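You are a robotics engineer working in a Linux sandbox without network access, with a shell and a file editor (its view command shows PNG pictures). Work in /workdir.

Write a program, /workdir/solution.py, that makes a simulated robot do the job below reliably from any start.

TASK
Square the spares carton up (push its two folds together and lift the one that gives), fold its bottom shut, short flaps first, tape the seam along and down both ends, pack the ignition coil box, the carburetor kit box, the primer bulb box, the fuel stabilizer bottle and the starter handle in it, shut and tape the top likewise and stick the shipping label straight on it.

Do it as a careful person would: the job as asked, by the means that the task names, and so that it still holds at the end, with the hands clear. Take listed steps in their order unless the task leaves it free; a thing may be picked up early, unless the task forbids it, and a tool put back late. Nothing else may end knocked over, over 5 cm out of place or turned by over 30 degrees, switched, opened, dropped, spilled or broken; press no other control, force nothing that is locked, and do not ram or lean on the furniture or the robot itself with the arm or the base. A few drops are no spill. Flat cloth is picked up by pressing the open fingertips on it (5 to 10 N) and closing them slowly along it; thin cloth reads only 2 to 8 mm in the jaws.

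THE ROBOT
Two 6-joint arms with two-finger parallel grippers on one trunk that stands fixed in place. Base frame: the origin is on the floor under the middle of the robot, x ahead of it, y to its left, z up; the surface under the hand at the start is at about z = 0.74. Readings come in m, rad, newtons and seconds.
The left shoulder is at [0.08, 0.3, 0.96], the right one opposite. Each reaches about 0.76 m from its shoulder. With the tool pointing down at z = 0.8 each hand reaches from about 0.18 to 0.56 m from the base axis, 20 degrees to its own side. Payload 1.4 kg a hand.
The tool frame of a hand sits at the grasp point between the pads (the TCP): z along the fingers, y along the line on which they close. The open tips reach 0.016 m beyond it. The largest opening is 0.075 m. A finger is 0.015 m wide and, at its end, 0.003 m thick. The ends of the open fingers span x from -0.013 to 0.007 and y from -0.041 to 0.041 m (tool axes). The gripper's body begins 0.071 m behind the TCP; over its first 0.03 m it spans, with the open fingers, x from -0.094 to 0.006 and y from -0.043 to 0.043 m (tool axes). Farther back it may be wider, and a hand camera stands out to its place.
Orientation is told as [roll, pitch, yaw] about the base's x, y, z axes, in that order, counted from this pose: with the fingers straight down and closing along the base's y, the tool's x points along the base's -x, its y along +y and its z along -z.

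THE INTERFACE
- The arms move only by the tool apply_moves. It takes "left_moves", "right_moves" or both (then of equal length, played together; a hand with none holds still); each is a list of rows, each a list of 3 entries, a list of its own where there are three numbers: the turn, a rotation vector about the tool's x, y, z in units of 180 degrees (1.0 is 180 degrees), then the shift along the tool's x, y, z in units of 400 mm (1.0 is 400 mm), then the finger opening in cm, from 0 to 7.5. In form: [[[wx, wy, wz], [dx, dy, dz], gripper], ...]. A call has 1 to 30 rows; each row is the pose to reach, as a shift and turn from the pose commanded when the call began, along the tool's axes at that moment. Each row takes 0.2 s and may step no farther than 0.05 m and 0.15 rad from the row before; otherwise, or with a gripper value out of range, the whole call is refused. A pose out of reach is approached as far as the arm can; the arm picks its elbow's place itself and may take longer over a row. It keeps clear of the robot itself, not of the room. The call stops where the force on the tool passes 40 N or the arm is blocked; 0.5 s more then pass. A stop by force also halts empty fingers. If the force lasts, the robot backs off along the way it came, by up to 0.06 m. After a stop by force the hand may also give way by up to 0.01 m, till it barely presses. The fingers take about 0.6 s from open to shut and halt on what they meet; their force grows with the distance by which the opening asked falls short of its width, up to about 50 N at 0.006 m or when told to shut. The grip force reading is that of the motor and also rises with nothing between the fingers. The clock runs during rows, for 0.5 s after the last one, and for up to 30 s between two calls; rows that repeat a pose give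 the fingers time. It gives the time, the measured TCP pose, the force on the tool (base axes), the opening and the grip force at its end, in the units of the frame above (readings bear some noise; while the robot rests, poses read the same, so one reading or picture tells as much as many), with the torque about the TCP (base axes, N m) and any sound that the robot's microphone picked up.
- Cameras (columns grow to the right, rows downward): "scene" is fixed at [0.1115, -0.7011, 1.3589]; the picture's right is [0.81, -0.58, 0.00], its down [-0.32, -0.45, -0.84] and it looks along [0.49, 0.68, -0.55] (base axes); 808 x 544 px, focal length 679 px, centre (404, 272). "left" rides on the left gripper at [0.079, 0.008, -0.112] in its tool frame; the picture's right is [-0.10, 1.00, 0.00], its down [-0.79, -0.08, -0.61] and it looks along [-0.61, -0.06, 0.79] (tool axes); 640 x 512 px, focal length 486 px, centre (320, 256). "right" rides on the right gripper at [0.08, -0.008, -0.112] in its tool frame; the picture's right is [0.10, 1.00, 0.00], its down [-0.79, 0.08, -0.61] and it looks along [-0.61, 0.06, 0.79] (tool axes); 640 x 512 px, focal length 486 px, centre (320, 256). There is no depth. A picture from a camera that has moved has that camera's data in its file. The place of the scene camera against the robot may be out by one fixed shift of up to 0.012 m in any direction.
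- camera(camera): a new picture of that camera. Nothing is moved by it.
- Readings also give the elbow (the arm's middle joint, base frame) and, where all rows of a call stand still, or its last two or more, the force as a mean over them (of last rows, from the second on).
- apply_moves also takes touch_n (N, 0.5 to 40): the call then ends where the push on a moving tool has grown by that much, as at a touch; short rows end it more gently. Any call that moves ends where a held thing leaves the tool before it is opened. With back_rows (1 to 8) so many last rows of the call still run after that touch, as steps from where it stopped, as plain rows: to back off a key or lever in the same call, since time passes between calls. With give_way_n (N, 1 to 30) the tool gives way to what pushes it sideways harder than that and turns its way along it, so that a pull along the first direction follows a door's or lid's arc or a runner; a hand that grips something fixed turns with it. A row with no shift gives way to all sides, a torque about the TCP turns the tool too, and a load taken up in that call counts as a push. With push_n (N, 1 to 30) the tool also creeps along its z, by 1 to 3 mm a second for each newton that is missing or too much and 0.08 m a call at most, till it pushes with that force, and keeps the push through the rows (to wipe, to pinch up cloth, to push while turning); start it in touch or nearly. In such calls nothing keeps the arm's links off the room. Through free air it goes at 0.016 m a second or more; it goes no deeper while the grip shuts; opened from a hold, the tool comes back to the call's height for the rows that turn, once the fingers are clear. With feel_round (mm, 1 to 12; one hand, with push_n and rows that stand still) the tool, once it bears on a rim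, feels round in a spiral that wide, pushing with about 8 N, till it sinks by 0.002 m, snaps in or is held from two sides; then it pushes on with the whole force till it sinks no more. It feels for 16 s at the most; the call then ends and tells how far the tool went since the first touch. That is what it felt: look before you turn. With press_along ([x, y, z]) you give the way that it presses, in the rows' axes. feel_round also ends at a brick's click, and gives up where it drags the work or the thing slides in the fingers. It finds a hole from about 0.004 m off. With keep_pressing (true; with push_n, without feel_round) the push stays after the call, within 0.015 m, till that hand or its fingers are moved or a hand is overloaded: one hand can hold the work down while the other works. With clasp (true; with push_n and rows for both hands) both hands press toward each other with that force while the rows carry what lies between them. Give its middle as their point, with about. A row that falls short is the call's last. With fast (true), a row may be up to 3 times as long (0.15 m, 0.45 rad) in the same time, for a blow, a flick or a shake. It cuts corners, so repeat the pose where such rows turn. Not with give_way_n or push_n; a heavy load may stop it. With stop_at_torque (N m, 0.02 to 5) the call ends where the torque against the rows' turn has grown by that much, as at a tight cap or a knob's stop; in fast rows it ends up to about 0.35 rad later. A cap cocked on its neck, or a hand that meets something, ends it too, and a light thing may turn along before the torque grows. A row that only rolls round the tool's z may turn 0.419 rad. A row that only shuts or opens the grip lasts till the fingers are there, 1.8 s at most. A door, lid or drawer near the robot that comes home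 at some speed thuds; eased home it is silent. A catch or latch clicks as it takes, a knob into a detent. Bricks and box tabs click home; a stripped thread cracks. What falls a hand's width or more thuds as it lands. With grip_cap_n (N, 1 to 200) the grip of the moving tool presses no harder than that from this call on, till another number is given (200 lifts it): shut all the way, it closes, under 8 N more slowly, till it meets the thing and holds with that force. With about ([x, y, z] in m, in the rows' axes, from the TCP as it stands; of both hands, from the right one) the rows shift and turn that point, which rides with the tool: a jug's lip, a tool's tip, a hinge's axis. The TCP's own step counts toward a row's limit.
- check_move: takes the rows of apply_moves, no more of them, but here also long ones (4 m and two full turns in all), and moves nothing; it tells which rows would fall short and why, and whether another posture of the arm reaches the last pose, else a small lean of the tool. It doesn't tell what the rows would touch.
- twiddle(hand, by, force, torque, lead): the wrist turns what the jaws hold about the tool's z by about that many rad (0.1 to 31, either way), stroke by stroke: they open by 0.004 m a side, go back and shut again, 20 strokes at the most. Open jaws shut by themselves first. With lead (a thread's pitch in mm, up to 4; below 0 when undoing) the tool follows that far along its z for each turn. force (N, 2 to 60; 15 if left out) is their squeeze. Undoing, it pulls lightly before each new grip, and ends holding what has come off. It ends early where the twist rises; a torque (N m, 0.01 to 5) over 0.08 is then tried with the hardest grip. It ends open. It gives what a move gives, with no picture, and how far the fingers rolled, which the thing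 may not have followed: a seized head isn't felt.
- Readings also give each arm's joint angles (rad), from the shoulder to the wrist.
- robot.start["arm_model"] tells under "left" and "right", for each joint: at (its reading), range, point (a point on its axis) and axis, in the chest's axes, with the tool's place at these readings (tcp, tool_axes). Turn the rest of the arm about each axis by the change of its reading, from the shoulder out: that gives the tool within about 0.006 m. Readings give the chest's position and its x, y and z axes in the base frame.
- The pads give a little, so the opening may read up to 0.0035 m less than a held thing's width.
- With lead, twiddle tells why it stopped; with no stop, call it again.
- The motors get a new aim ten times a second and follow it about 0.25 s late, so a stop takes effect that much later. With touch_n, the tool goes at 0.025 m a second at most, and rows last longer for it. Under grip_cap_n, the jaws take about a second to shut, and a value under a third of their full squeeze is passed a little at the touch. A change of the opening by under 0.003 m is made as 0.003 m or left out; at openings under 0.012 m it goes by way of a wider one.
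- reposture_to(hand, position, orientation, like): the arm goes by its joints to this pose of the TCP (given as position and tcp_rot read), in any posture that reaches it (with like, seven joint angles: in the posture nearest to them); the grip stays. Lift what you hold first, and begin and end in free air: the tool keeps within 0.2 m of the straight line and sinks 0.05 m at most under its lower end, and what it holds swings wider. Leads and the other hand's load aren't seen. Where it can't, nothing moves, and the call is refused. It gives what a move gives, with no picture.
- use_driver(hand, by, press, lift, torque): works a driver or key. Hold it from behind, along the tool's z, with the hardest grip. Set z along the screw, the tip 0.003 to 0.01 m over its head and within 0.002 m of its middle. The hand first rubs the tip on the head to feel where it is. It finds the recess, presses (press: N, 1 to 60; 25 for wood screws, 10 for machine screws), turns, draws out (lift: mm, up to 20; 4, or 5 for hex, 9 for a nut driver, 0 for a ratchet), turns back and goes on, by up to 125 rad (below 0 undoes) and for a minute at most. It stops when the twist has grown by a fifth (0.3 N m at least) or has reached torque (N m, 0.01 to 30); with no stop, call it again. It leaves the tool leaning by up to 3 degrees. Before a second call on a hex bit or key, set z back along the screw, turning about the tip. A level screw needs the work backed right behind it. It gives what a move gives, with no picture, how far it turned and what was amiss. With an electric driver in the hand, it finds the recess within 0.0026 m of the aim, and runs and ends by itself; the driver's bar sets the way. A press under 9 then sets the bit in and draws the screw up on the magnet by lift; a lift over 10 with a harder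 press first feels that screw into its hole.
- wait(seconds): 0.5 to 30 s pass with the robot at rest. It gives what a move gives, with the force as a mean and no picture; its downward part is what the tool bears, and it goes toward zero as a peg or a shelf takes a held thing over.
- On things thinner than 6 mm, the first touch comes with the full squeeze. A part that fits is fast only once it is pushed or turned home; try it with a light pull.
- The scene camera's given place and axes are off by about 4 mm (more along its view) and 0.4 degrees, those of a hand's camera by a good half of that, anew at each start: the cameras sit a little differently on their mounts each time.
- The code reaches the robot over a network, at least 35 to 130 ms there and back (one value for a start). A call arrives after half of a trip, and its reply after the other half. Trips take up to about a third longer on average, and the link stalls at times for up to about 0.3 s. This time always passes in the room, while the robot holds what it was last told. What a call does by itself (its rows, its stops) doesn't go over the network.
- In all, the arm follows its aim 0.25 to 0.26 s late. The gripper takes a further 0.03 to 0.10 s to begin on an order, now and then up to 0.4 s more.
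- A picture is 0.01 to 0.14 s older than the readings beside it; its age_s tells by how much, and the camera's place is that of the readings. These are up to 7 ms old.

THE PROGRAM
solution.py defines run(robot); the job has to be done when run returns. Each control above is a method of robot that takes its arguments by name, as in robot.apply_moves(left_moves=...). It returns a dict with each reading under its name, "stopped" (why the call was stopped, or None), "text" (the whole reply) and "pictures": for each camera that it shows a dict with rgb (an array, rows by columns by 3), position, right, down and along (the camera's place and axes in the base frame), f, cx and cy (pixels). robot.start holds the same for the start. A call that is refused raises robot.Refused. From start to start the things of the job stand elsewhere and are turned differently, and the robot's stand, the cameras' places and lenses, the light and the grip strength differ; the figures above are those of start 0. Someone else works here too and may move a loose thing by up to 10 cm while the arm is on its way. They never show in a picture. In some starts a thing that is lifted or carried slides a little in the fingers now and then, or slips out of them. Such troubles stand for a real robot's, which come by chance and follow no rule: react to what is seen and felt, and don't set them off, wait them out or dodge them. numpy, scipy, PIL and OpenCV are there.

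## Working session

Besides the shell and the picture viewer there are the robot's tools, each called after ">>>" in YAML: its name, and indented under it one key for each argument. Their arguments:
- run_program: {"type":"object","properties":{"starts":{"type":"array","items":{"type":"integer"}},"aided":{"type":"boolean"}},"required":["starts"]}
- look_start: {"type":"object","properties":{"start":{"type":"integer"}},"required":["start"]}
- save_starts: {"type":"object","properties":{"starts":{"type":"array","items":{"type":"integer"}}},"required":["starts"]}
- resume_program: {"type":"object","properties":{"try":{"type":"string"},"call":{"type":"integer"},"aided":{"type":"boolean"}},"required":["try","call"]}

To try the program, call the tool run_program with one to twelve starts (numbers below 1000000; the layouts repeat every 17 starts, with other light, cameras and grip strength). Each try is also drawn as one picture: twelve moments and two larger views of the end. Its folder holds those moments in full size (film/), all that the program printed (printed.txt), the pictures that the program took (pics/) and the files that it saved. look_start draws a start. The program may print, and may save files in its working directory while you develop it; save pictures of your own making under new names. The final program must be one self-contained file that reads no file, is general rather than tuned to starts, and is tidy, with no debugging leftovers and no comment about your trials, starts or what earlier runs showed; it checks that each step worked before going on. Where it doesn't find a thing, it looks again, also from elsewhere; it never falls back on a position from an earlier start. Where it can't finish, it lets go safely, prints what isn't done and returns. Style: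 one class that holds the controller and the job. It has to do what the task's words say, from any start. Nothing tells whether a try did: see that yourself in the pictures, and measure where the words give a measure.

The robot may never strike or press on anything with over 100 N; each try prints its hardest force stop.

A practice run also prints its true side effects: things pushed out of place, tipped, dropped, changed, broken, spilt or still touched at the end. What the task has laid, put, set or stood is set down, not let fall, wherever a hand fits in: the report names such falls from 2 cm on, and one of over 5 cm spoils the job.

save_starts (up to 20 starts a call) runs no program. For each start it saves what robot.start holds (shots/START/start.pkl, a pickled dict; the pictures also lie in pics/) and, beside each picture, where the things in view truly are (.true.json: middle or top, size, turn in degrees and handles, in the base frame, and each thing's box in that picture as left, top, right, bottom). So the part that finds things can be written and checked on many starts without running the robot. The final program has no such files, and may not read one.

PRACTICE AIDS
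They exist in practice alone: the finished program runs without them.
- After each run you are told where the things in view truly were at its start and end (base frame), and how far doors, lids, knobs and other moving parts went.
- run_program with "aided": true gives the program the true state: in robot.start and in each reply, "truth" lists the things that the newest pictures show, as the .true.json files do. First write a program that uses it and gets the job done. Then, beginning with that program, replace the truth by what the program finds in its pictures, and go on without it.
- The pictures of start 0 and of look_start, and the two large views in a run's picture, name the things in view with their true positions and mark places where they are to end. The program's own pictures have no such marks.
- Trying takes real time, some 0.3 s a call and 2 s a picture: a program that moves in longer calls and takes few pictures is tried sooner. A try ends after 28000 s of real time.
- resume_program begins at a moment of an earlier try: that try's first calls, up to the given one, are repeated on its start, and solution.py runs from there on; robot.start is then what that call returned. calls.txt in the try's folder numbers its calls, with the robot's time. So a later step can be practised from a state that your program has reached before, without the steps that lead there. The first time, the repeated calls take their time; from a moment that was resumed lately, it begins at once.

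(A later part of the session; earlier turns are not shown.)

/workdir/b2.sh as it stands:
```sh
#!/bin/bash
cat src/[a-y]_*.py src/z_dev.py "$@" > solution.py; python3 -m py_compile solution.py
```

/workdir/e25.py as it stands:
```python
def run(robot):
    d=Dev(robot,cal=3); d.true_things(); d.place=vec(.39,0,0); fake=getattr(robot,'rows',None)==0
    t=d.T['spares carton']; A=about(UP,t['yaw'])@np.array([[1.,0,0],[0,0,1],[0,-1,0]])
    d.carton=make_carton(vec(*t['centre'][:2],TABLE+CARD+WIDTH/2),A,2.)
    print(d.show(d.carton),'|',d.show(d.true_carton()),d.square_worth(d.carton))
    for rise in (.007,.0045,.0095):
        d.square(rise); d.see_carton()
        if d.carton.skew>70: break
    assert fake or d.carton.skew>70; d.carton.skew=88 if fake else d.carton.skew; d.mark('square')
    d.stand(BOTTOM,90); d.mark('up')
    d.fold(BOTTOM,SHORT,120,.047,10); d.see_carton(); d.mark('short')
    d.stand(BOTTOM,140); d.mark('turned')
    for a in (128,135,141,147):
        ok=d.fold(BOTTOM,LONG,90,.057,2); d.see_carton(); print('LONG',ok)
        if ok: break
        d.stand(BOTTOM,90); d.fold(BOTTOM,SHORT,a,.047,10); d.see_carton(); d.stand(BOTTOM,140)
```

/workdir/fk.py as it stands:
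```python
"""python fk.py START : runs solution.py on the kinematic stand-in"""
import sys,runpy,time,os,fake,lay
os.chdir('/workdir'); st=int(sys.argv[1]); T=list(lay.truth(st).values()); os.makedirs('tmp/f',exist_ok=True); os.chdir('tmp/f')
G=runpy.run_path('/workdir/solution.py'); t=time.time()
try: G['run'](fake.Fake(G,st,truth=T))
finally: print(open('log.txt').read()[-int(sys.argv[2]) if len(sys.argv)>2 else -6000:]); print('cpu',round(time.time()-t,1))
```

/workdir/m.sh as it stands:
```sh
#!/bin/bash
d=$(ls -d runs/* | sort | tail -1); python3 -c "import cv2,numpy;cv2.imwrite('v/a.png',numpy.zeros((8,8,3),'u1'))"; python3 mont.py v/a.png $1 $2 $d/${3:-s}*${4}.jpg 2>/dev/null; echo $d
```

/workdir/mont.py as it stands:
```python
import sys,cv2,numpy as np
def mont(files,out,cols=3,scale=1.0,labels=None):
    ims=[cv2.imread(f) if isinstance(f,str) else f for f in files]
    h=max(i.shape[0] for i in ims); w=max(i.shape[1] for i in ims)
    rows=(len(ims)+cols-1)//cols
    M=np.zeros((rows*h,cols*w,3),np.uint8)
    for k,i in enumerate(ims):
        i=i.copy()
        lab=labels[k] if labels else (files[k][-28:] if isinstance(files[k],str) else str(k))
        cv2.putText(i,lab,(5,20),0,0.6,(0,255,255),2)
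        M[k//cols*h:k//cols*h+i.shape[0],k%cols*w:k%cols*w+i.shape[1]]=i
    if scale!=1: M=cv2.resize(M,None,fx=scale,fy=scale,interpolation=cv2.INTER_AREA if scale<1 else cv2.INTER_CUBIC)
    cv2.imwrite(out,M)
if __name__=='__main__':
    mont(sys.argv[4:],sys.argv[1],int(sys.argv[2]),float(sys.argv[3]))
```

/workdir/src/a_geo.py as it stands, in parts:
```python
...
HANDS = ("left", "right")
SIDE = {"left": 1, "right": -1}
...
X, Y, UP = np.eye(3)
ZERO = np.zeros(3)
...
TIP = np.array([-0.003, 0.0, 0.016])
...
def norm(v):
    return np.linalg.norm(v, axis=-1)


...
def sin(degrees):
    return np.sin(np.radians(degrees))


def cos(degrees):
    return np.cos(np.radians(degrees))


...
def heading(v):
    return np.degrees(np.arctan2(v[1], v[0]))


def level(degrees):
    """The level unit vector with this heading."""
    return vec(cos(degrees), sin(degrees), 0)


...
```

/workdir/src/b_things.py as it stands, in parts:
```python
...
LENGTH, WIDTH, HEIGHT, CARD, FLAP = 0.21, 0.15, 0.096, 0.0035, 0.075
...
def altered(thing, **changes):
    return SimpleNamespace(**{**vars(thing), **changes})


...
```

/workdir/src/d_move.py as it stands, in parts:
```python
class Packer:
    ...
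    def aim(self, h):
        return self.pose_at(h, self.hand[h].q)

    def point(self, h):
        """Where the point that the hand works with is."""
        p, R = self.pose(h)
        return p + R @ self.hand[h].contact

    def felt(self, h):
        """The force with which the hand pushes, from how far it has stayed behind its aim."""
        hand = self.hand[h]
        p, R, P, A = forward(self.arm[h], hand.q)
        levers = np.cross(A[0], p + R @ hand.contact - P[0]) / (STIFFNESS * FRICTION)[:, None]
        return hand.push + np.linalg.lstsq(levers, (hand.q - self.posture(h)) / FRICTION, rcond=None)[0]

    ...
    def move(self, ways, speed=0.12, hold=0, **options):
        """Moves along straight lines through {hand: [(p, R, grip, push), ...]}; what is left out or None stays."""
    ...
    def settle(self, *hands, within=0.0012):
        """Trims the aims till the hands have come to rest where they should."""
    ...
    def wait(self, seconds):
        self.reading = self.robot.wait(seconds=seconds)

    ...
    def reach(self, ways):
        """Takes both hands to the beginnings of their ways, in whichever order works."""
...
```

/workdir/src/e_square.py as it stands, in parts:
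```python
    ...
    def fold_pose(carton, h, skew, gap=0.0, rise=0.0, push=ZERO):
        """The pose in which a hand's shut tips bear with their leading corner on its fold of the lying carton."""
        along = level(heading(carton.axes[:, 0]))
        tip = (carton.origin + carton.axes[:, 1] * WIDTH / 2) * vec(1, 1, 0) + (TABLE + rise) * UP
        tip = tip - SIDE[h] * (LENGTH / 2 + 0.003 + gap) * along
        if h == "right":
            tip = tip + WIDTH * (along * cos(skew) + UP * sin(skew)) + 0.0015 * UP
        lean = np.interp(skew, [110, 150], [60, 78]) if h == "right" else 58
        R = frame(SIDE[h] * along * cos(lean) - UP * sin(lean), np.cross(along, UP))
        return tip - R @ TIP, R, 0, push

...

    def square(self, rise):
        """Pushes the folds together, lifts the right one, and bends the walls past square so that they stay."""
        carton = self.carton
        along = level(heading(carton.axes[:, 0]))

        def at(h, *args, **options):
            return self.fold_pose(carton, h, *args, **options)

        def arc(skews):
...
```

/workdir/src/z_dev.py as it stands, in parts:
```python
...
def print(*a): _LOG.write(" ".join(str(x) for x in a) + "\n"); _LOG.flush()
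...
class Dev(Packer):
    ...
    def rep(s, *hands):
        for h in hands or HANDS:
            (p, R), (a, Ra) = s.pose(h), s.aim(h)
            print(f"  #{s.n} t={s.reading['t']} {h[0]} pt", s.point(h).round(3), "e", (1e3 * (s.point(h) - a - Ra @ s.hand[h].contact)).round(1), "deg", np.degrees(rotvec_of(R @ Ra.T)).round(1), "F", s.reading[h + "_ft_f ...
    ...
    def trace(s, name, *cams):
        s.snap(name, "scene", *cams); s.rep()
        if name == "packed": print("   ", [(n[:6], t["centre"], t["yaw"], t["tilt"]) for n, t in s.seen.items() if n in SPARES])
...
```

```bash
cd /workdir
python3 - <<'E'
s=open('src/e_square.py').read()
i=s.index("    def square(self, rise):")
s=s[:i].replace("np.interp(skew, [110, 150], [60, 78]) if h == \"right\" else 58","np.interp(skew, [110, 150], [66, 78]) if h == \"right\" else 60")+'''    def square(self, rise, force):
        """Pushes the folds together, lifts the right one, and bends the walls past square so that they stay."""
        carton, off = self.carton, {h: np.zeros(3) for h in HANDS}
        along = level(heading(carton.axes[:, 0]))
        across, skew = np.cross(UP, along), carton.skew if carton.skew > 8 else 2

        def at(h, *args, **options):
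            p, *rest = self.fold_pose(carton, h, *args, **options)
            return p + off[h], *rest

        def miss(h, skew):
            p, R = at(h, skew)[:2]
            return self.point(h) - p - R @ TIP

        def lift(skews, speed):
            """Takes the right fold along its arc, and tells whether it has come along."""
            ways = {"left": [], "right": []}
            for skew in skews:
                wall = along * cos(skew) + UP * sin(skew)
                push = np.interp(skew, [2, 12], [0, 2]) * np.cross(wall, across) - wall * np.interp(skew, [20, 90], [force, 8])
                ways["left"].append(at("left", 0, push=-along * (push @ along) - 4 * UP))
                ways["right"].append(at("right", skew, push=push))
            moved_on = self.move(ways, speed=speed)
            spot = WIDTH * wall + miss("right", skew) - along * (miss("left", 0) @ along)
            off["right"] -= 0.3 * across * (spot @ across)
            print("   lift %d: r %.4f skew %.0f" % (skew, norm(spot), np.degrees(np.arctan2(spot[2], spot @ along))), self.felt("right").round(1), (1e3 * miss("left", 0)).round(1))
            return moved_on and abs(np.hypot(spot @ along, spot[2]) - WIDTH) < 0.011

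        self.reach({h: [at(h, skew, 0.015, 0.03)] for h in HANDS})
        self.move({h: [at(h, skew, 0.014, 0.004)] for h in HANDS}, speed=0.06)
        self.move({h: [at(h, skew, 0.014, -0.005 * (h == "right"), -4 * UP * (h == "left" or skew < 8))] for h in HANDS}, speed=0.03, hold=2)
        if skew < 8:
            off["right"][2] = miss("right", 0)[2] + rise - WIDTH * sin(skew)
        self.move({"left": [at("left", 0, 0.004, push=along - 4 * UP)], "right": [at("right", skew, 0.008)]}, speed=0.03, hold=1)
        self.settle("right", within=0.001)
        self.move({"left": [at("left", 0, push=4 * along - 4 * UP)], "right": [at("right", skew, -0.014)]}, speed=0.02, hold=1)
        self.rep()
        for h in HANDS:
            off[h] += along * (miss(h, skew) @ along)
        steps = [([skew], 0.02)] + [(np.arange(max(a, skew), b + 1, 5), speed) for a, b, speed in (
            (5, 10, 0.015), (15, 25, 0.03), (30, 45, 0.05), (50, 70, 0.06), (75, 95, 0.06)) if b > skew]
        if abs((off["right"] - off["left"]) @ along) < 0.016 and all(lift(*step) for step in steps):
            off["right"][2] = 0.002
            self.move({"right": [at("right", 97, push=-6 * UP)]}, hold=1)
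            self.move({"left": [at("left", 0, 0.02, 0.02), at("left", 0, 0.1, 0.15)]})
            self.move({"right": [at("right", skew, push=-5 * UP) for skew in range(100, 146, 5)]}, speed=0.05)
            self.trace("over")
            self.wait(2)
            self.move({"right": [at("right", skew, push=-2 * UP) for skew in range(140, 94, -5)]
                       + [at("right", 90, 0, 0.012), at("right", 85, 0, 0.04)]}, speed=0.05)
            self.carton = altered(carton, skew=87.0)
        else:
            self.move({h: [(None, None, None, ZERO), (self.aim(h)[0] - 0.03 * SIDE[h] * along + 0.02 * UP,)] for h in HANDS}, speed=0.05)
'''
open('src/e_square.py','w').write(s)
s=open('e25.py').read()
s=s.replace("for rise in (.007,.0045,.0095):\n        d.square(rise)","for rise in ((.0045,15),(.007,18),(.002,20)):\n        d.square(*rise)")
open('e25.py','w').write(s)
E
./b2.sh e25.py; python3 fk.py 3 30000 2>&1| grep -v "sweep" | cut -c1-150 | head -20
```

```text
at [0.357 0.124 0.818] x -76.0 z [0.97 0.24 0.  ] skew 2 bot [0 0 0 0] top [0 0 0 0] | at [0.357 0.123 0.819] x -76.5 z [0.97 0.23 0.  ] skew 2 bot [0
  #7 t=10.7 l pt [0.328 0.22  0.736] e [-3.1 -8.5 -4.1] deg [-1.1  0.2 -0.4] F [0.1, -0.2, 0.1] w 0.0751 0.0 cmd [-0.  1. -1.] [ 0.4 -0.  -0.1]
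  #7 t=10.7 r pt [ 0.418 -0.112  0.736] e [2.3 0.3 3.7] deg [ 0.  -0.6 -0. ] F [0.1, 0.5, 0.1] w 0.0751 0.1 cmd [-2. -3. -1.] [-0.7  0.4 -0.1]
== see #11 at [0.357 0.123 0.819] x -76.5 z [0.97 0.23 0.  ] skew 2 bot [0 0 0 0] top [? ? 0 ?]
  #18 t=20.7 l pt [0.328 0.22  0.736] e [-3.1 -8.3 -4.2] deg [-1.   0.2 -0.4] F [0.1, -0.2, 0.1] w 0.0751 0.0 cmd [-0.  1. -1.] [ 0.4 -0.  -0.1]
  #18 t=20.7 r pt [ 0.418 -0.112  0.738] e [2.3 0.3 3.7] deg [ 0.  -0.6 -0. ] F [0.1, 0.5, 0.1] w 0.0751 0.1 cmd [-2. -3. -1.] [-0.7  0.4 -0.1]
== see #22 at [0.357 0.123 0.819] x -76.5 z [0.97 0.23 0.  ] skew 2 bot [0 0 0 0] top [? ? 0 ?]
  #29 t=30.9 l pt [0.328 0.22  0.736] e [-3.1 -8.3 -4.2] deg [-1.   0.2 -0.4] F [0.1, -0.2, 0.1] w 0.0751 0.0 cmd [-0.  1. -1.] [ 0.4 -0.  -0.1]
  #29 t=30.9 r pt [ 0.418 -0.112  0.733] e [2.3 0.3 3.6] deg [ 0.  -0.6 -0. ] F [0.1, 0.5, 0.1] w 0.0751 0.1 cmd [-2. -3. -1.] [-0.7  0.4 -0.1]
== see #33 at [0.357 0.123 0.819] x -76.5 z [0.97 0.23 0.  ] skew 2 bot [0 0 0 0] top [? ? 0 ?]
MARK square call 34 t 33.3
   carry plan -90 90 -inf
   carry plan 0 90 1.1300000000000001
== see #42 at [0.357 0.123 0.819] x -76.5 z [0.97 0.23 0.  ] skew 2 bot [0 0 0 0] top [? ? 0 ?]
   carry plan -90 90 0.9365849953404655
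== see #50 at [0.357 0.123 0.819] x -76.5 z [0.97 0.23 0.  ] skew 2 bot [0 0 0 0] top [? ? 0 ?]
MARK up call 51 t 60.8
flap plan (-0.02, {'right': np.int64(9012), 'left': np.int64(9300)}) 1.2282183676777636
== start #56 at [0.357 0.123 0.819] x -76.5 z [0.97 0.23 0.  ] skew 2 bot [0 0 0 0] top [? ? 0 ?]
  #56 t=66.8 l pt [0.368 0.108 0.954] e [-1.7 -1.5 -0.9] deg [ 0.2 -0.   0.1] F [0.1, -0.2, 0.1] w 0.0751 0.0 cmd [ 0.  1. -1.] [ 0.3 -0.1  0. ]
```

>>> run_program:
  starts: [3]
  aided: true

```text
start 3: the program ran to its end; ended at 591 s after 319 calls; force stops 0; side effects: none; picture: runs/044_start3/film.png
truly, at the start (base frame, m): spares carton middle [0.357, 0.124, 0.742], turned -76.0 degrees; ignition coil box middle [0.568, 0.298, 0.758], turned -24.0 degrees; spares carton inside top [0.316, 0.114, 0.818], turned -76.0 degrees; carburetor kit box middle [0.275, 0.443, 0.752], turned 23.0 degrees; primer bulb box middle [0.443, 0.494, 0.756], turned -74.0 degrees; fuel stabilizer bottle middle [0.397, 0.355, 0.753], turned -61.0 degrees; starter handle middle [0.289, 0.322, 0.75], turned -93.0 degrees; shipping label middle [0.549, -0.338, 0.815], turned -63.0 degrees; spares carton back bottom flap middle [0.308, -0.042, 0.751], turned to 0.0 degrees (shut 90.0, open 0.0); spares carton right bottom flap middle [0.319, -0.071, 0.744], turned to -0.0 degrees (shut 90.0, open 0.0); spares carton front bottom flap middle [0.273, 0.103, 0.742], turned to 0.0 degrees (shut 90.0, open 0.0); spares carton back wall middle [0.392, -0.022, 0.751], turned to 178.0 degrees (shut 90.0, open 0.0); spares carton left bottom flap middle [0.27, 0.134, 0.748], turned to 0.0 degrees (shut 90.0, open 0.0); spares carton right wall middle [0.399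, -0.052, 0.744], turned to 2.0 degrees (shut 90.0, open 0.0); spares carton left wall middle [0.35, 0.153, 0.748], turned to 2.0 degrees (shut 90.0, open 0.0); spares carton back top flap middle [0.476, -0.002, 0.751], turned to 0.0 degrees (shut 90.0, open 0.0)
truly, at the end (base frame, m): spares carton middle [0.338, -0.056, 0.864], turned -39.0 degrees; ignition coil box middle [0.568, 0.298, 0.758], turned -24.0 degrees; carburetor kit box middle [0.275, 0.443, 0.752], turned 23.0 degrees; primer bulb box middle [0.443, 0.494, 0.756], turned -74.0 degrees; fuel stabilizer bottle middle [0.397, 0.355, 0.753], turned -61.0 degrees; starter handle middle [0.289, 0.323, 0.75], turned -93.0 degrees; shipping label middle [0.549, -0.338, 0.815], turned -63.0 degrees; spares carton left wall middle [0.307, 0.069, 0.864], turned to 87.4 degrees (shut 90.0, open 0.0); spares carton right wall middle [0.472, -0.066, 0.864], turned to 87.4 degrees (shut 90.0, open 0.0); spares carton left bottom flap middle [0.335, 0.044, 0.905], turned to 94.2 degrees (shut 90.0, open 0.0); spares carton right bottom flap middle [0.444, -0.041, 0.91], turned to 87.2 degrees (shut 90.0, open 0.0); spares carton right top flap middle [0.472, -0.066, 0.782], turned to 0.4 degrees (shut 90.0, open 0.0); spares carton left top flap middle [0.307, 0.069, 0.782], turned to -0.0 degrees (shut 90.0, open 0.0); spares carton back wall middle [0.441, 0.059, 0.864], turned to 92.6 degrees (shut 90.0, open 0.0); spares carton front bottom flap middle [0.338, -0.057, 0.95], turned to -1.1 degrees (shut 90.0, open 0.0); spares carton back bottom flap middle [0.44, 0.058, 0.95], turned to 1.4 degrees (shut 90.0, open 0.0)
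truly, parts that move: spares carton back bottom flap turns from 90 (shut) to 0 (open) degrees: 0 at the start, -2.7 to 8.2 on the way, 1.4 at the end; spares carton right bottom flap turns from 90 (shut) to 0 (open) degrees: -0 at the start, -0 to 144.2 on the way, 87.2 at the end; spares carton front bottom flap turns from 90 (shut) to 0 (open) degrees: 0 at the start, -2.9 to 2.4 on the way, -1.1 at the end; spares carton back wall turns from 90 (shut) to 0 (open) degrees: 178 at the start, 45 to 178 on the way, 92.6 at the end; spares carton left bottom flap turns from 90 (shut) to 0 (open) degrees: 0 at the start, 0 to 155.1 on the way, 94.2 at the end; spares carton right wall turns from 90 (shut) to 0 (open) degrees: 2 at the start, 2 to 135 on the way, 87.4 at the end; spares carton left wall turns from 90 (shut) to 0 (open) degrees: 2 at the start, 2 to 135 on the way, 87.4 at the end; spares carton back top flap turns from 90 (shut) to 0 (open) degrees: 0 at the start, 0 to 1.5 on the way, 1.5 at the end
```

```bash
cd /workdir; d=$(ls -d runs/* | sort | tail -1); grep -v "  #" $d/log.txt | cut -c1-130 | head -150
```

```text
at [0.357 0.124 0.818] x -76.0 z [0.97 0.24 0.  ] skew 2 bot [0 0 0 0] top [0 0 0 0] | at [0.357 0.123 0.819] x -76.5 z [0.97 0.23
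   lift 2: r 0.1428 skew 4 [-3.8 13.4 -1.5] [-4.4 -4.8  0.4]
   lift 10: r 0.1426 skew 13 [-3.9 13.1 -2. ] [-4.3 -4.8 -0.1]
   lift 25: r 0.1451 skew 28 [-3.8 11.8 -5.1] [-4.4 -4.4 -0.1]
   lift 45: r 0.1494 skew 47 [-3.8  8.9 -7.5] [-3.7 -4.3  0.1]
   lift 70: r 0.1537 skew 71 [-3.4  5.7 -9.1] [-3.8 -4.2  0. ]
   lift 95: r 0.1594 skew 94 [ -3.3   2.7 -10.5] [-4.1 -3.2 -0.2]
== over #19 at [0.334 0.158 0.819] x -78.2 z [ 0.98  0.21 -0.  ] skew 135 bot [1 0 0 ?] top [? 0 0 ?]
== see #24 at [0.333 0.166 0.819] x -78.0 z [ 0.98  0.21 -0.  ] skew 86 bot [? 0 0 0] top [? 0 0 0]
MARK square call 25 t 44.9
   carry plan -90 90 -inf
   carry plan 0 90 0.5523733255777015
== see #33 at [0.39  0.002 0.819] x -89.5 z [1.   0.01 0.  ] skew 86 bot [? 0 0 0] top [? 0 ? 0]
   carry plan -90 90 0.5523415478675928
== see #41 at [ 0.388 -0.003  0.864] x -90.5 z [-0. -0. -1.] skew 90 bot [1 0 0 0] top [0 0 ? 0]
MARK up call 42 t 77.4
flap plan (-0.02, {'right': np.int64(9516), 'left': np.int64(9300)}) 1.2686553622183334
== start #47 at [ 0.388 -0.003  0.864] x -90.5 z [-0. -0. -1.] skew 90 bot [1 0 0 0] top [0 0 ? 0]
   sweep left 0 r 0.045 f 2.1 [-0.   0.6  0.5]
   sweep left 16 r 0.045 f 5.2 [-0.  -4.7 -2.2]
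   sweep left 36 r 0.046 f 6.0 [-0.2 -6.2 -4.3]
   sweep left 57 r 0.047 f 6.0 [-0.  -4.7 -6.4]
   sweep left 72 r 0.045 f 6.0 [ 0.  -3.8 -9.4]
   sweep left 93 r 0.046 f 6.0 [-0.3 -0.5 -6.1]
   sweep right 0 r 0.045 f 2.1 [-0.2 -0.5  0.7]
   sweep right 17 r 0.052 f 6.0 [-0.3  5.  -3.9]
   sweep right 38 r 0.049 f 6.0 [-0.2  5.7 -5.2]
   sweep right 57 r 0.050 f 6.0 [-0.3  4.2 -7.3]
   sweep right 74 r 0.050 f 6.0 [-0.1  2.1 -8.8]
   sweep right 90 r 0.050 f 6.0 [ 0.1 -0.5 -7. ]
   sweep left 42 r 0.046 f 2.1 [-0.1  0.4  0.5]
   sweep right 90 r 0.050 f 5.1 [ 0.1 -0.  -5.1]
   sweep left 68 r 0.046 f 2.1 [ 0.2 -1.  -1.5]
   sweep right 90 r 0.050 f 5.2 [ 0.   0.  -5.2]
   sweep left 88 r 0.046 f 3.7 [ 0.5 -0.7 -3.7]
   sweep right 90 r 0.050 f 5.2 [ 0.   0.  -5.2]
   sweep left 88 r 0.046 f 3.7 [ 0.5 -0.7 -3.7]
   sweep right 90 r 0.050 f 5.2 [ 0.   0.  -5.2]
   sweep left 111 r 0.045 f 4.3 [-0.   0.9 -4.2]
   sweep right 108 r 0.049 f 6.0 [ 0.1 -2.2 -5.8]
   sweep left 126 r 0.045 f 3.9 [ 0.1  1.8 -3.5]
   sweep right 119 r 0.048 f 6.0 [-0.  -3.2 -5.7]
== bent #66 at [ 0.388 -0.     0.864] x -89.4 z [ 0. -0. -1.] skew 87 bot [-1 114 -1 122] top [1 0 0 0]
== see #71 at [ 0.389 -0.001  0.864] x -89.2 z [ 0.  0. -1.] skew 87 bot [-1 68 -1 73] top [0 0 0 0]
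MARK short call 72 t 125.4
   carry plan 0 140 0.9211156478760167
== see #80 at [0.386 0.002 0.864] x -39.2 z [-0.  0. -1.] skew 87 bot [-1 68 -1 73] top [? 0 ? 0]
MARK turned call 81 t 142.1
flap plan (0, {'left': np.int64(9113), 'right': np.int64(3555)}) 1.2151471158993175
== start #87 at [0.386 0.002 0.864] x -39.2 z [ 0. -0. -1.] skew 87 bot [-1 68 0 73] top [0 0 ? 0]
   sweep left -1 r 0.060 f 2.6 [-0.  -0.3 -0.1]
   sweep left 13 r 0.064 f 4.3 [-1.9 -3.3 -2.5]
   sweep left 15 r 0.063 f 7.4 [-3.8 -6.4 -5.9]
   sweep left 15 r 0.060 f 7.4 [-6.  -8.3 -7.1]
   sweep left 17 r 0.061 f 7.4 [-6.2 -8.  -8. ]
   sweep left 17 r 0.058 f 7.4 [-5.9 -7.9 -6.8]
   sweep left 17 r 0.059 f 7.4 [-5.7 -7.8 -7.2]
   sweep left 19 r 0.060 f 7.4 [-5.6 -7.3 -7.3]
   sweep left 19 r 0.059 f 7.4 [-5.9 -7.5 -7.5]
   sweep left 20 r 0.060 f 7.4 [-6.  -7.7 -8.1]
   sweep left 21 r 0.059 f 7.4 [-5.6 -7.3 -7.9]
   sweep left 21 r 0.060 f 7.4 [-5.9 -7.3 -8.1]
== see #103 at [ 0.381 -0.002  0.864] x -37.7 z [ 0.  0. -1.] skew 88 bot [-1 68 1 73] top [1 0 ? 0]
LONG False
   carry plan 0 90 1.146518702515558
== see #111 at [0.389 0.002 0.864] x -89.8 z [ 0. -0. -1.] skew 88 bot [-1 68 1 73] top [1 0 ? 0]
flap plan (-0.02, {'left': np.int64(9300), 'right': np.int64(9829)}) 1.0995380200371259
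== start #118 at [0.389 0.002 0.864] x -89.9 z [ 0.  0. -1.] skew 88 bot [-1 68 1 76] top [1 0 ? 0]
   sweep left 79 r 0.047 f 2.1 [-0.   0.8  1.3]
   sweep left 89 r 0.045 f 3.5 [ 0.3 -1.3 -3.5]
   sweep right 71 r 0.048 f 2.1 [ 0.2  0.  -0.2]
   sweep right 96 r 0.047 f 2.1 [ 0.4 -0.1 -1.6]
   sweep left 43 r 0.046 f 2.1 [-0.2  0.5  0.5]
   sweep right 97 r 0.047 f 3.0 [ 0.2 -0.1 -3. ]
   sweep left 74 r 0.045 f 2.1 [-0.3  0.3  0.3]
   sweep right 97 r 0.047 f 3.0 [ 0.2 -0.1 -3. ]
   sweep left 99 r 0.044 f 2.1 [-0.2 -0.  -1.1]
   sweep right 97 r 0.047 f 3.0 [ 0.2 -0.1 -3. ]
   sweep left 99 r 0.044 f 2.1 [-0.2 -0.  -1.1]
   sweep right 97 r 0.047 f 3.0 [ 0.2 -0.1 -3. ]
   sweep left 123 r 0.045 f 2.1 [ 0.1  0.3 -2.3]
   sweep right 119 r 0.046 f 3.9 [ 0.3 -1.6 -3.6]
   sweep left 123 r 0.044 f 2.3 [ 0.1  0.2 -2.6]
   sweep right 131 r 0.046 f 4.4 [ 0.1 -2.3 -3.8]
   sweep left 132 r 0.045 f 2.4 [ 0.2  0.8 -2.4]
   sweep right 131 r 0.046 f 4.4 [ 0.1 -2.3 -3.8]
== bent #129 at [0.389 0.001 0.864] x -89.9 z [ 0. -0. -1.] skew 88 bot [-1 124 1 128] top [1 0 1 0]
== see #134 at [0.389 0.002 0.864] x -90.0 z [ 0.  0. -1.] skew 88 bot [-1 83 1 77] top [1 0 ? 0]
   carry plan 0 140 0.9492965639036484
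== see #142 at [0.387 0.003 0.864] x -39.8 z [-0. -0. -1.] skew 88 bot [-1 76 1 77] top [1 0 ? 0]
flap plan (0, {'left': np.int64(9115), 'right': np.int64(3554)}) 1.2658410873491375
== start #147 at [0.387 0.003 0.864] x -39.8 z [-0. -0. -1.] skew 88 bot [-1 76 1 77] top [1 0 ? 0]
   sweep left 0 r 0.057 f 2.6 [-0.1 -0.1 -0.1]
   sweep left 17 r 0.059 f 3.9 [-2.  -2.7 -2.4]
   sweep left 24 r 0.056 f 7.2 [-3.4 -4.9 -4.4]
   sweep left 28 r 0.054 f 7.4 [-4.4 -7.3 -8.7]
   sweep left 29 r 0.047 f 7.4 [-5.4 -7.1 -8. ]
   sweep left 33 r 0.047 f 7.4 [-5.2 -6.5 -6.9]
   sweep left 34 r 0.046 f 7.4 [-4.8 -6.3 -8.2]
   sweep left 36 r 0.046 f 7.4 [-4.5 -6.5 -8.6]
   sweep left 36 r 0.047 f 7.4 [-4.2 -6.4 -9.1]
   sweep left 37 r 0.047 f 7.4 [-4.5 -6.7 -9.7]
   sweep left 37 r 0.047 f 7.4 [-4.4 -6.5 -9.9]
   sweep left 38 r 0.049 f 7.4 [ -4.4  -6.3 -10. ]
== see #163 at [0.401 0.026 0.868] x -37.1 z [ 0.04  0.05 -1.  ] skew 88 bot [-1 74 1 76] top [1 0 ? 0]
LONG False
   carry plan 0 90 0.9960656035862037
== see #171 at [ 0.393 -0.003  0.864] x -92.7 z [ 0. -0. -1.] skew 92 bot [-1 74 1 76] top [1 0 ? 0]
flap plan (-0.02, {'left': np.int64(9617), 'right': np.int64(8700)}) 0.686883800218209
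== start #175 at [ 0.393 -0.003  0.864] x -92.7 z [ 0. -0. -1.] skew 92 bot [-1 74 1 76] top [1 0 ? 0]
   sweep left 78 r 0.048 f 2.1 [ 0.  -0.1 -1.2]
   sweep left 92 r 0.047 f 3.3 [ 0.  -0.1 -3.3]
   sweep right 76 r 0.048 f 2.1 [ 0.  -0.1 -0.6]
   sweep right 95 r 0.046 f 2.1 [ 0.   0.1 -1.7]
   sweep left 42 r 0.049 f 2.1 [-0.1 -0.  -0.5]
   sweep right 98 r 0.045 f 2.5 [ 0.   0.  -2.5]
   sweep left 72 r 0.048 f 2.1 [-0.2 -0.2 -1.2]
   sweep right 98 r 0.045 f 2.5 [ 0.   0.  -2.5]
   sweep left 93 r 0.046 f 2.8 [ 0.2  0.  -2.8]
   sweep right 98 r 0.046 f 2.4 [ 0.  -0.1 -2.4]
   sweep left 93 r 0.046 f 2.8 [ 0.2  0.  -2.8]
   sweep right 98 r 0.046 f 2.4 [ 0.  -0.1 -2.4]
   sweep left 114 r 0.046 f 3.8 [ 0.2  1.2 -3.7]
   sweep right 120 r 0.046 f 2.7 [ 0.2 -0.5 -2.8]
   sweep left 133 r 0.045 f 4.7 [ 0.1  2.7 -3.8]
   sweep right 134 r 0.046 f 3.8 [ 0.2 -1.7 -3.6]
== bent #184 at [ 0.392 -0.001  0.864] x -92.3 z [-0. -0. -1.] skew 90 bot [-1 127 1 135] top [1 0 1 0]
== see #189 at [ 0.392 -0.001  0.864] x -92.2 z [-0. -0. -1.] skew 90 bot [-1 77 1 82] top [1 0 ? 0]
   carry plan 0 140 1.23
== see #197 at [0.389 0.002 0.864] x -40.5 z [-0. -0. -1.] skew 90 bot [-1 77 1 82] top [? 0 ? 0]
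flap plan (0, {'left': np.int64(9116), 'right': np.int64(3554)}) 1.2652222647524538
== start #204 at [0.389 0.002 0.864] x -40.4 z [ 0. -0. -1.] skew 89 bot [-1 77 1 82] top [1 0 ? ?]
   sweep left 1 r 0.056 f 2.6 [-0.2 -0.3  0.1]
   sweep left 19 r 0.063 f 4.2 [-1.7 -3.1 -2.7]
   sweep left 26 r 0.062 f 7.4 [-2.4 -5.8 -6.5]
   sweep left 29 r 0.055 f 7.4 [-4.2 -7.8 -8. ]
   sweep left 30 r 0.053 f 7.4 [-4.1 -7.4 -8.2]
   sweep left 32 r 0.052 f 7.4 [-4.4 -7.3 -8.5]
   sweep left 33 r 0.051 f 7.4 [-4.1 -7.1 -8.7]
   sweep left 34 r 0.050 f 7.4 [-4.  -6.8 -8.7]
   sweep left 35 r 0.050 f 7.4 [-4.2 -7.1 -9.1]
   sweep left 35 r 0.051 f 7.4 [-3.7 -7.1 -9.7]
   sweep left 37 r 0.051 f 7.4 [-3.8 -7.1 -9.5]
   sweep left 37 r 0.051 f 7.4 [-3.4 -7.  -9.8]
== see #220 at [0.401 0.027 0.867] x -38.3 z [ 0.03  0.03 -1.  ] skew 88 bot [-1 76 1 81] top [1 0 ? 0]
LONG False
   carry plan 0 90 0.9775939481798976
== see #229 at [0.393 0.002 0.864] x -91.0 z [-0. -0. -1.] skew 88 bot [-1 76 ? 81] top [1 0 ? 0]
flap plan (-0.02, {'left': np.int64(9616), 'right': np.int64(9014)}) 0.5412778172811932
== start #234 at [0.393 0.002 0.864] x -90.9 z [-0. -0. -1.] skew 88 bot [-1 76 1 82] top [1 0 ? 0]
```

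```bash
cd /workdir; d=$(ls -d runs/* | sort | tail -1); grep -v "  #" $d/log.txt | cut -c1-130 | tail -n +151 | grep -v "sweep right" | tail -48; ls $d/*.jpg | tail -22 | xargs -n1 basename | tr '\n' ' '; ./m.sh 3 0.8 s2 
```

```text
   sweep left 86 r 0.047 f 2.1 [0.1 0.1 0.5]
   sweep left 39 r 0.052 f 2.1 [ 0.1 -0.4 -1.5]
   sweep left 64 r 0.051 f 2.1 [ 0.3 -0.4 -1.8]
   sweep left 86 r 0.048 f 2.5 [ 0.3 -0.2 -2.5]
   sweep left 86 r 0.048 f 2.5 [ 0.3 -0.2 -2.5]
   sweep left 102 r 0.047 f 4.1 [ 0.4  0.6 -4.1]
   sweep left 121 r 0.045 f 4.5 [ 0.4  1.8 -4.2]
   sweep left 139 r 0.041 f 5.3 [ 0.3  3.1 -4.5]
== bent #245 at [0.392 0.002 0.864] x -91.0 z [-0. -0. -1.] skew 88 bot [-1 134 1 141] top [1 0 1 0]
== see #250 at [0.393 0.002 0.864] x -90.8 z [ 0.  0. -1.] skew 87 bot [-1 86 1 85] top [1 0 1 0]
   carry plan 0 140 0.9211012144222188
== see #258 at [0.388 0.002 0.864] x -40.6 z [ 0.  0. -1.] skew 89 bot [-1 81 1 85] top [? 0 ? 0]
flap plan (0, {'left': np.int64(9115), 'right': np.int64(3554)}) 1.2649880127734878
== start #264 at [0.387 0.002 0.864] x -40.1 z [ 0.  0. -1.] skew 88 bot [-1 81 1 85] top [1 0 ? 0]
   sweep left 2 r 0.055 f 2.6 [-0.1  0.4  0.6]
   sweep left 17 r 0.059 f 4.0 [-2.  -2.9 -2.4]
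   sweep left 24 r 0.058 f 7.4 [-3.2 -5.1 -5.6]
   sweep left 27 r 0.053 f 7.4 [-4.6 -7.1 -8.3]
   sweep left 28 r 0.051 f 7.4 [-4.8 -7.3 -8.4]
   sweep left 30 r 0.051 f 7.4 [-4.3 -7.3 -8.6]
   sweep left 31 r 0.052 f 7.4 [-3.8 -7.1 -8.7]
   sweep left 31 r 0.050 f 7.4 [-4.5 -7.2 -8.7]
   sweep left 33 r 0.047 f 7.4 [-4.8 -6.6 -8. ]
   sweep left 35 r 0.047 f 7.4 [-4.  -6.5 -7.7]
   sweep left 35 r 0.047 f 7.4 [-4.1 -6.9 -8.6]
   sweep left 35 r 0.047 f 7.4 [-4.  -6.9 -8.8]
== see #280 at [0.404 0.03  0.868] x -37.5 z [ 0.03  0.04 -1.  ] skew 88 bot [-1 81 1 85] top [1 0 ? 0]
LONG False
   carry plan 0 90 0.977591860395997
== see #288 at [ 0.388 -0.001  0.864] x -91.9 z [ 0.  0. -1.] skew 90 bot [-1 80 1 85] top [? 0 ? 0]
flap plan (-0.02, {'left': np.int64(9617), 'right': np.int64(5196)}) 0.24381350616118036
== start #295 at [ 0.388 -0.001  0.864] x -91.9 z [ 0.  0. -1.] skew 90 bot [-1 80 1 88] top [1 0 ? 0]
   sweep left 91 r 0.047 f 2.1 [0.  0.  0.7]
   sweep left 42 r 0.045 f 2.1 [0.2 0.5 0.4]
   sweep left 76 r 0.045 f 2.1 [0.4 0.4 0.5]
   sweep left 99 r 0.044 f 2.1 [ 0.4 -0.  -1. ]
   sweep left 99 r 0.044 f 2.1 [ 0.4 -0.  -1. ]
   sweep left 122 r 0.042 f 2.6 [ 0.4  0.6 -2.7]
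   sweep left 142 r 0.047 f 3.7 [ 0.6  2.8 -2.4]
   sweep left 150 r 0.047 f 3.9 [ 0.5  3.3 -2.1]
== bent #306 at [ 0.388 -0.001  0.864] x -91.1 z [-0. -0. -1.] skew 88 bot [-1 143 1 155] top [1 0 1 0]
== see #311 at [0.389 0.004 0.864] x -91.3 z [ 0.  0. -1.] skew 87 bot [-1 99 1 98] top [0 0 1 0]
   carry plan 0 140 0.9210961217230655
== see #319 at [0.387 0.004 0.864] x -39.2 z [ 0.  0. -1.] skew 87 bot [-1 87 1 94] top [? 0 ? 0]
s27_bent_scene.jpg s28_see_left.jpg s28_see_right.jpg s28_see_scene.jpg s29_see_left.jpg s29_see_right.jpg s29_see_scene.jpg s30_start_scene.jpg s31_see_left.jpg s31_see_right.jpg s31_see_scene.jpg s32_see_left.jpg s32_see_right.jpg s32_see_scene.jpg s33_start_scene.jpg s34_bent_scene.jpg s35_see_left.jpg s35_see_right.jpg s35_see_scene.jpg s36_see_left.jpg s36_see_right.jpg s36_see_scene.jpg runs/044_start3
```

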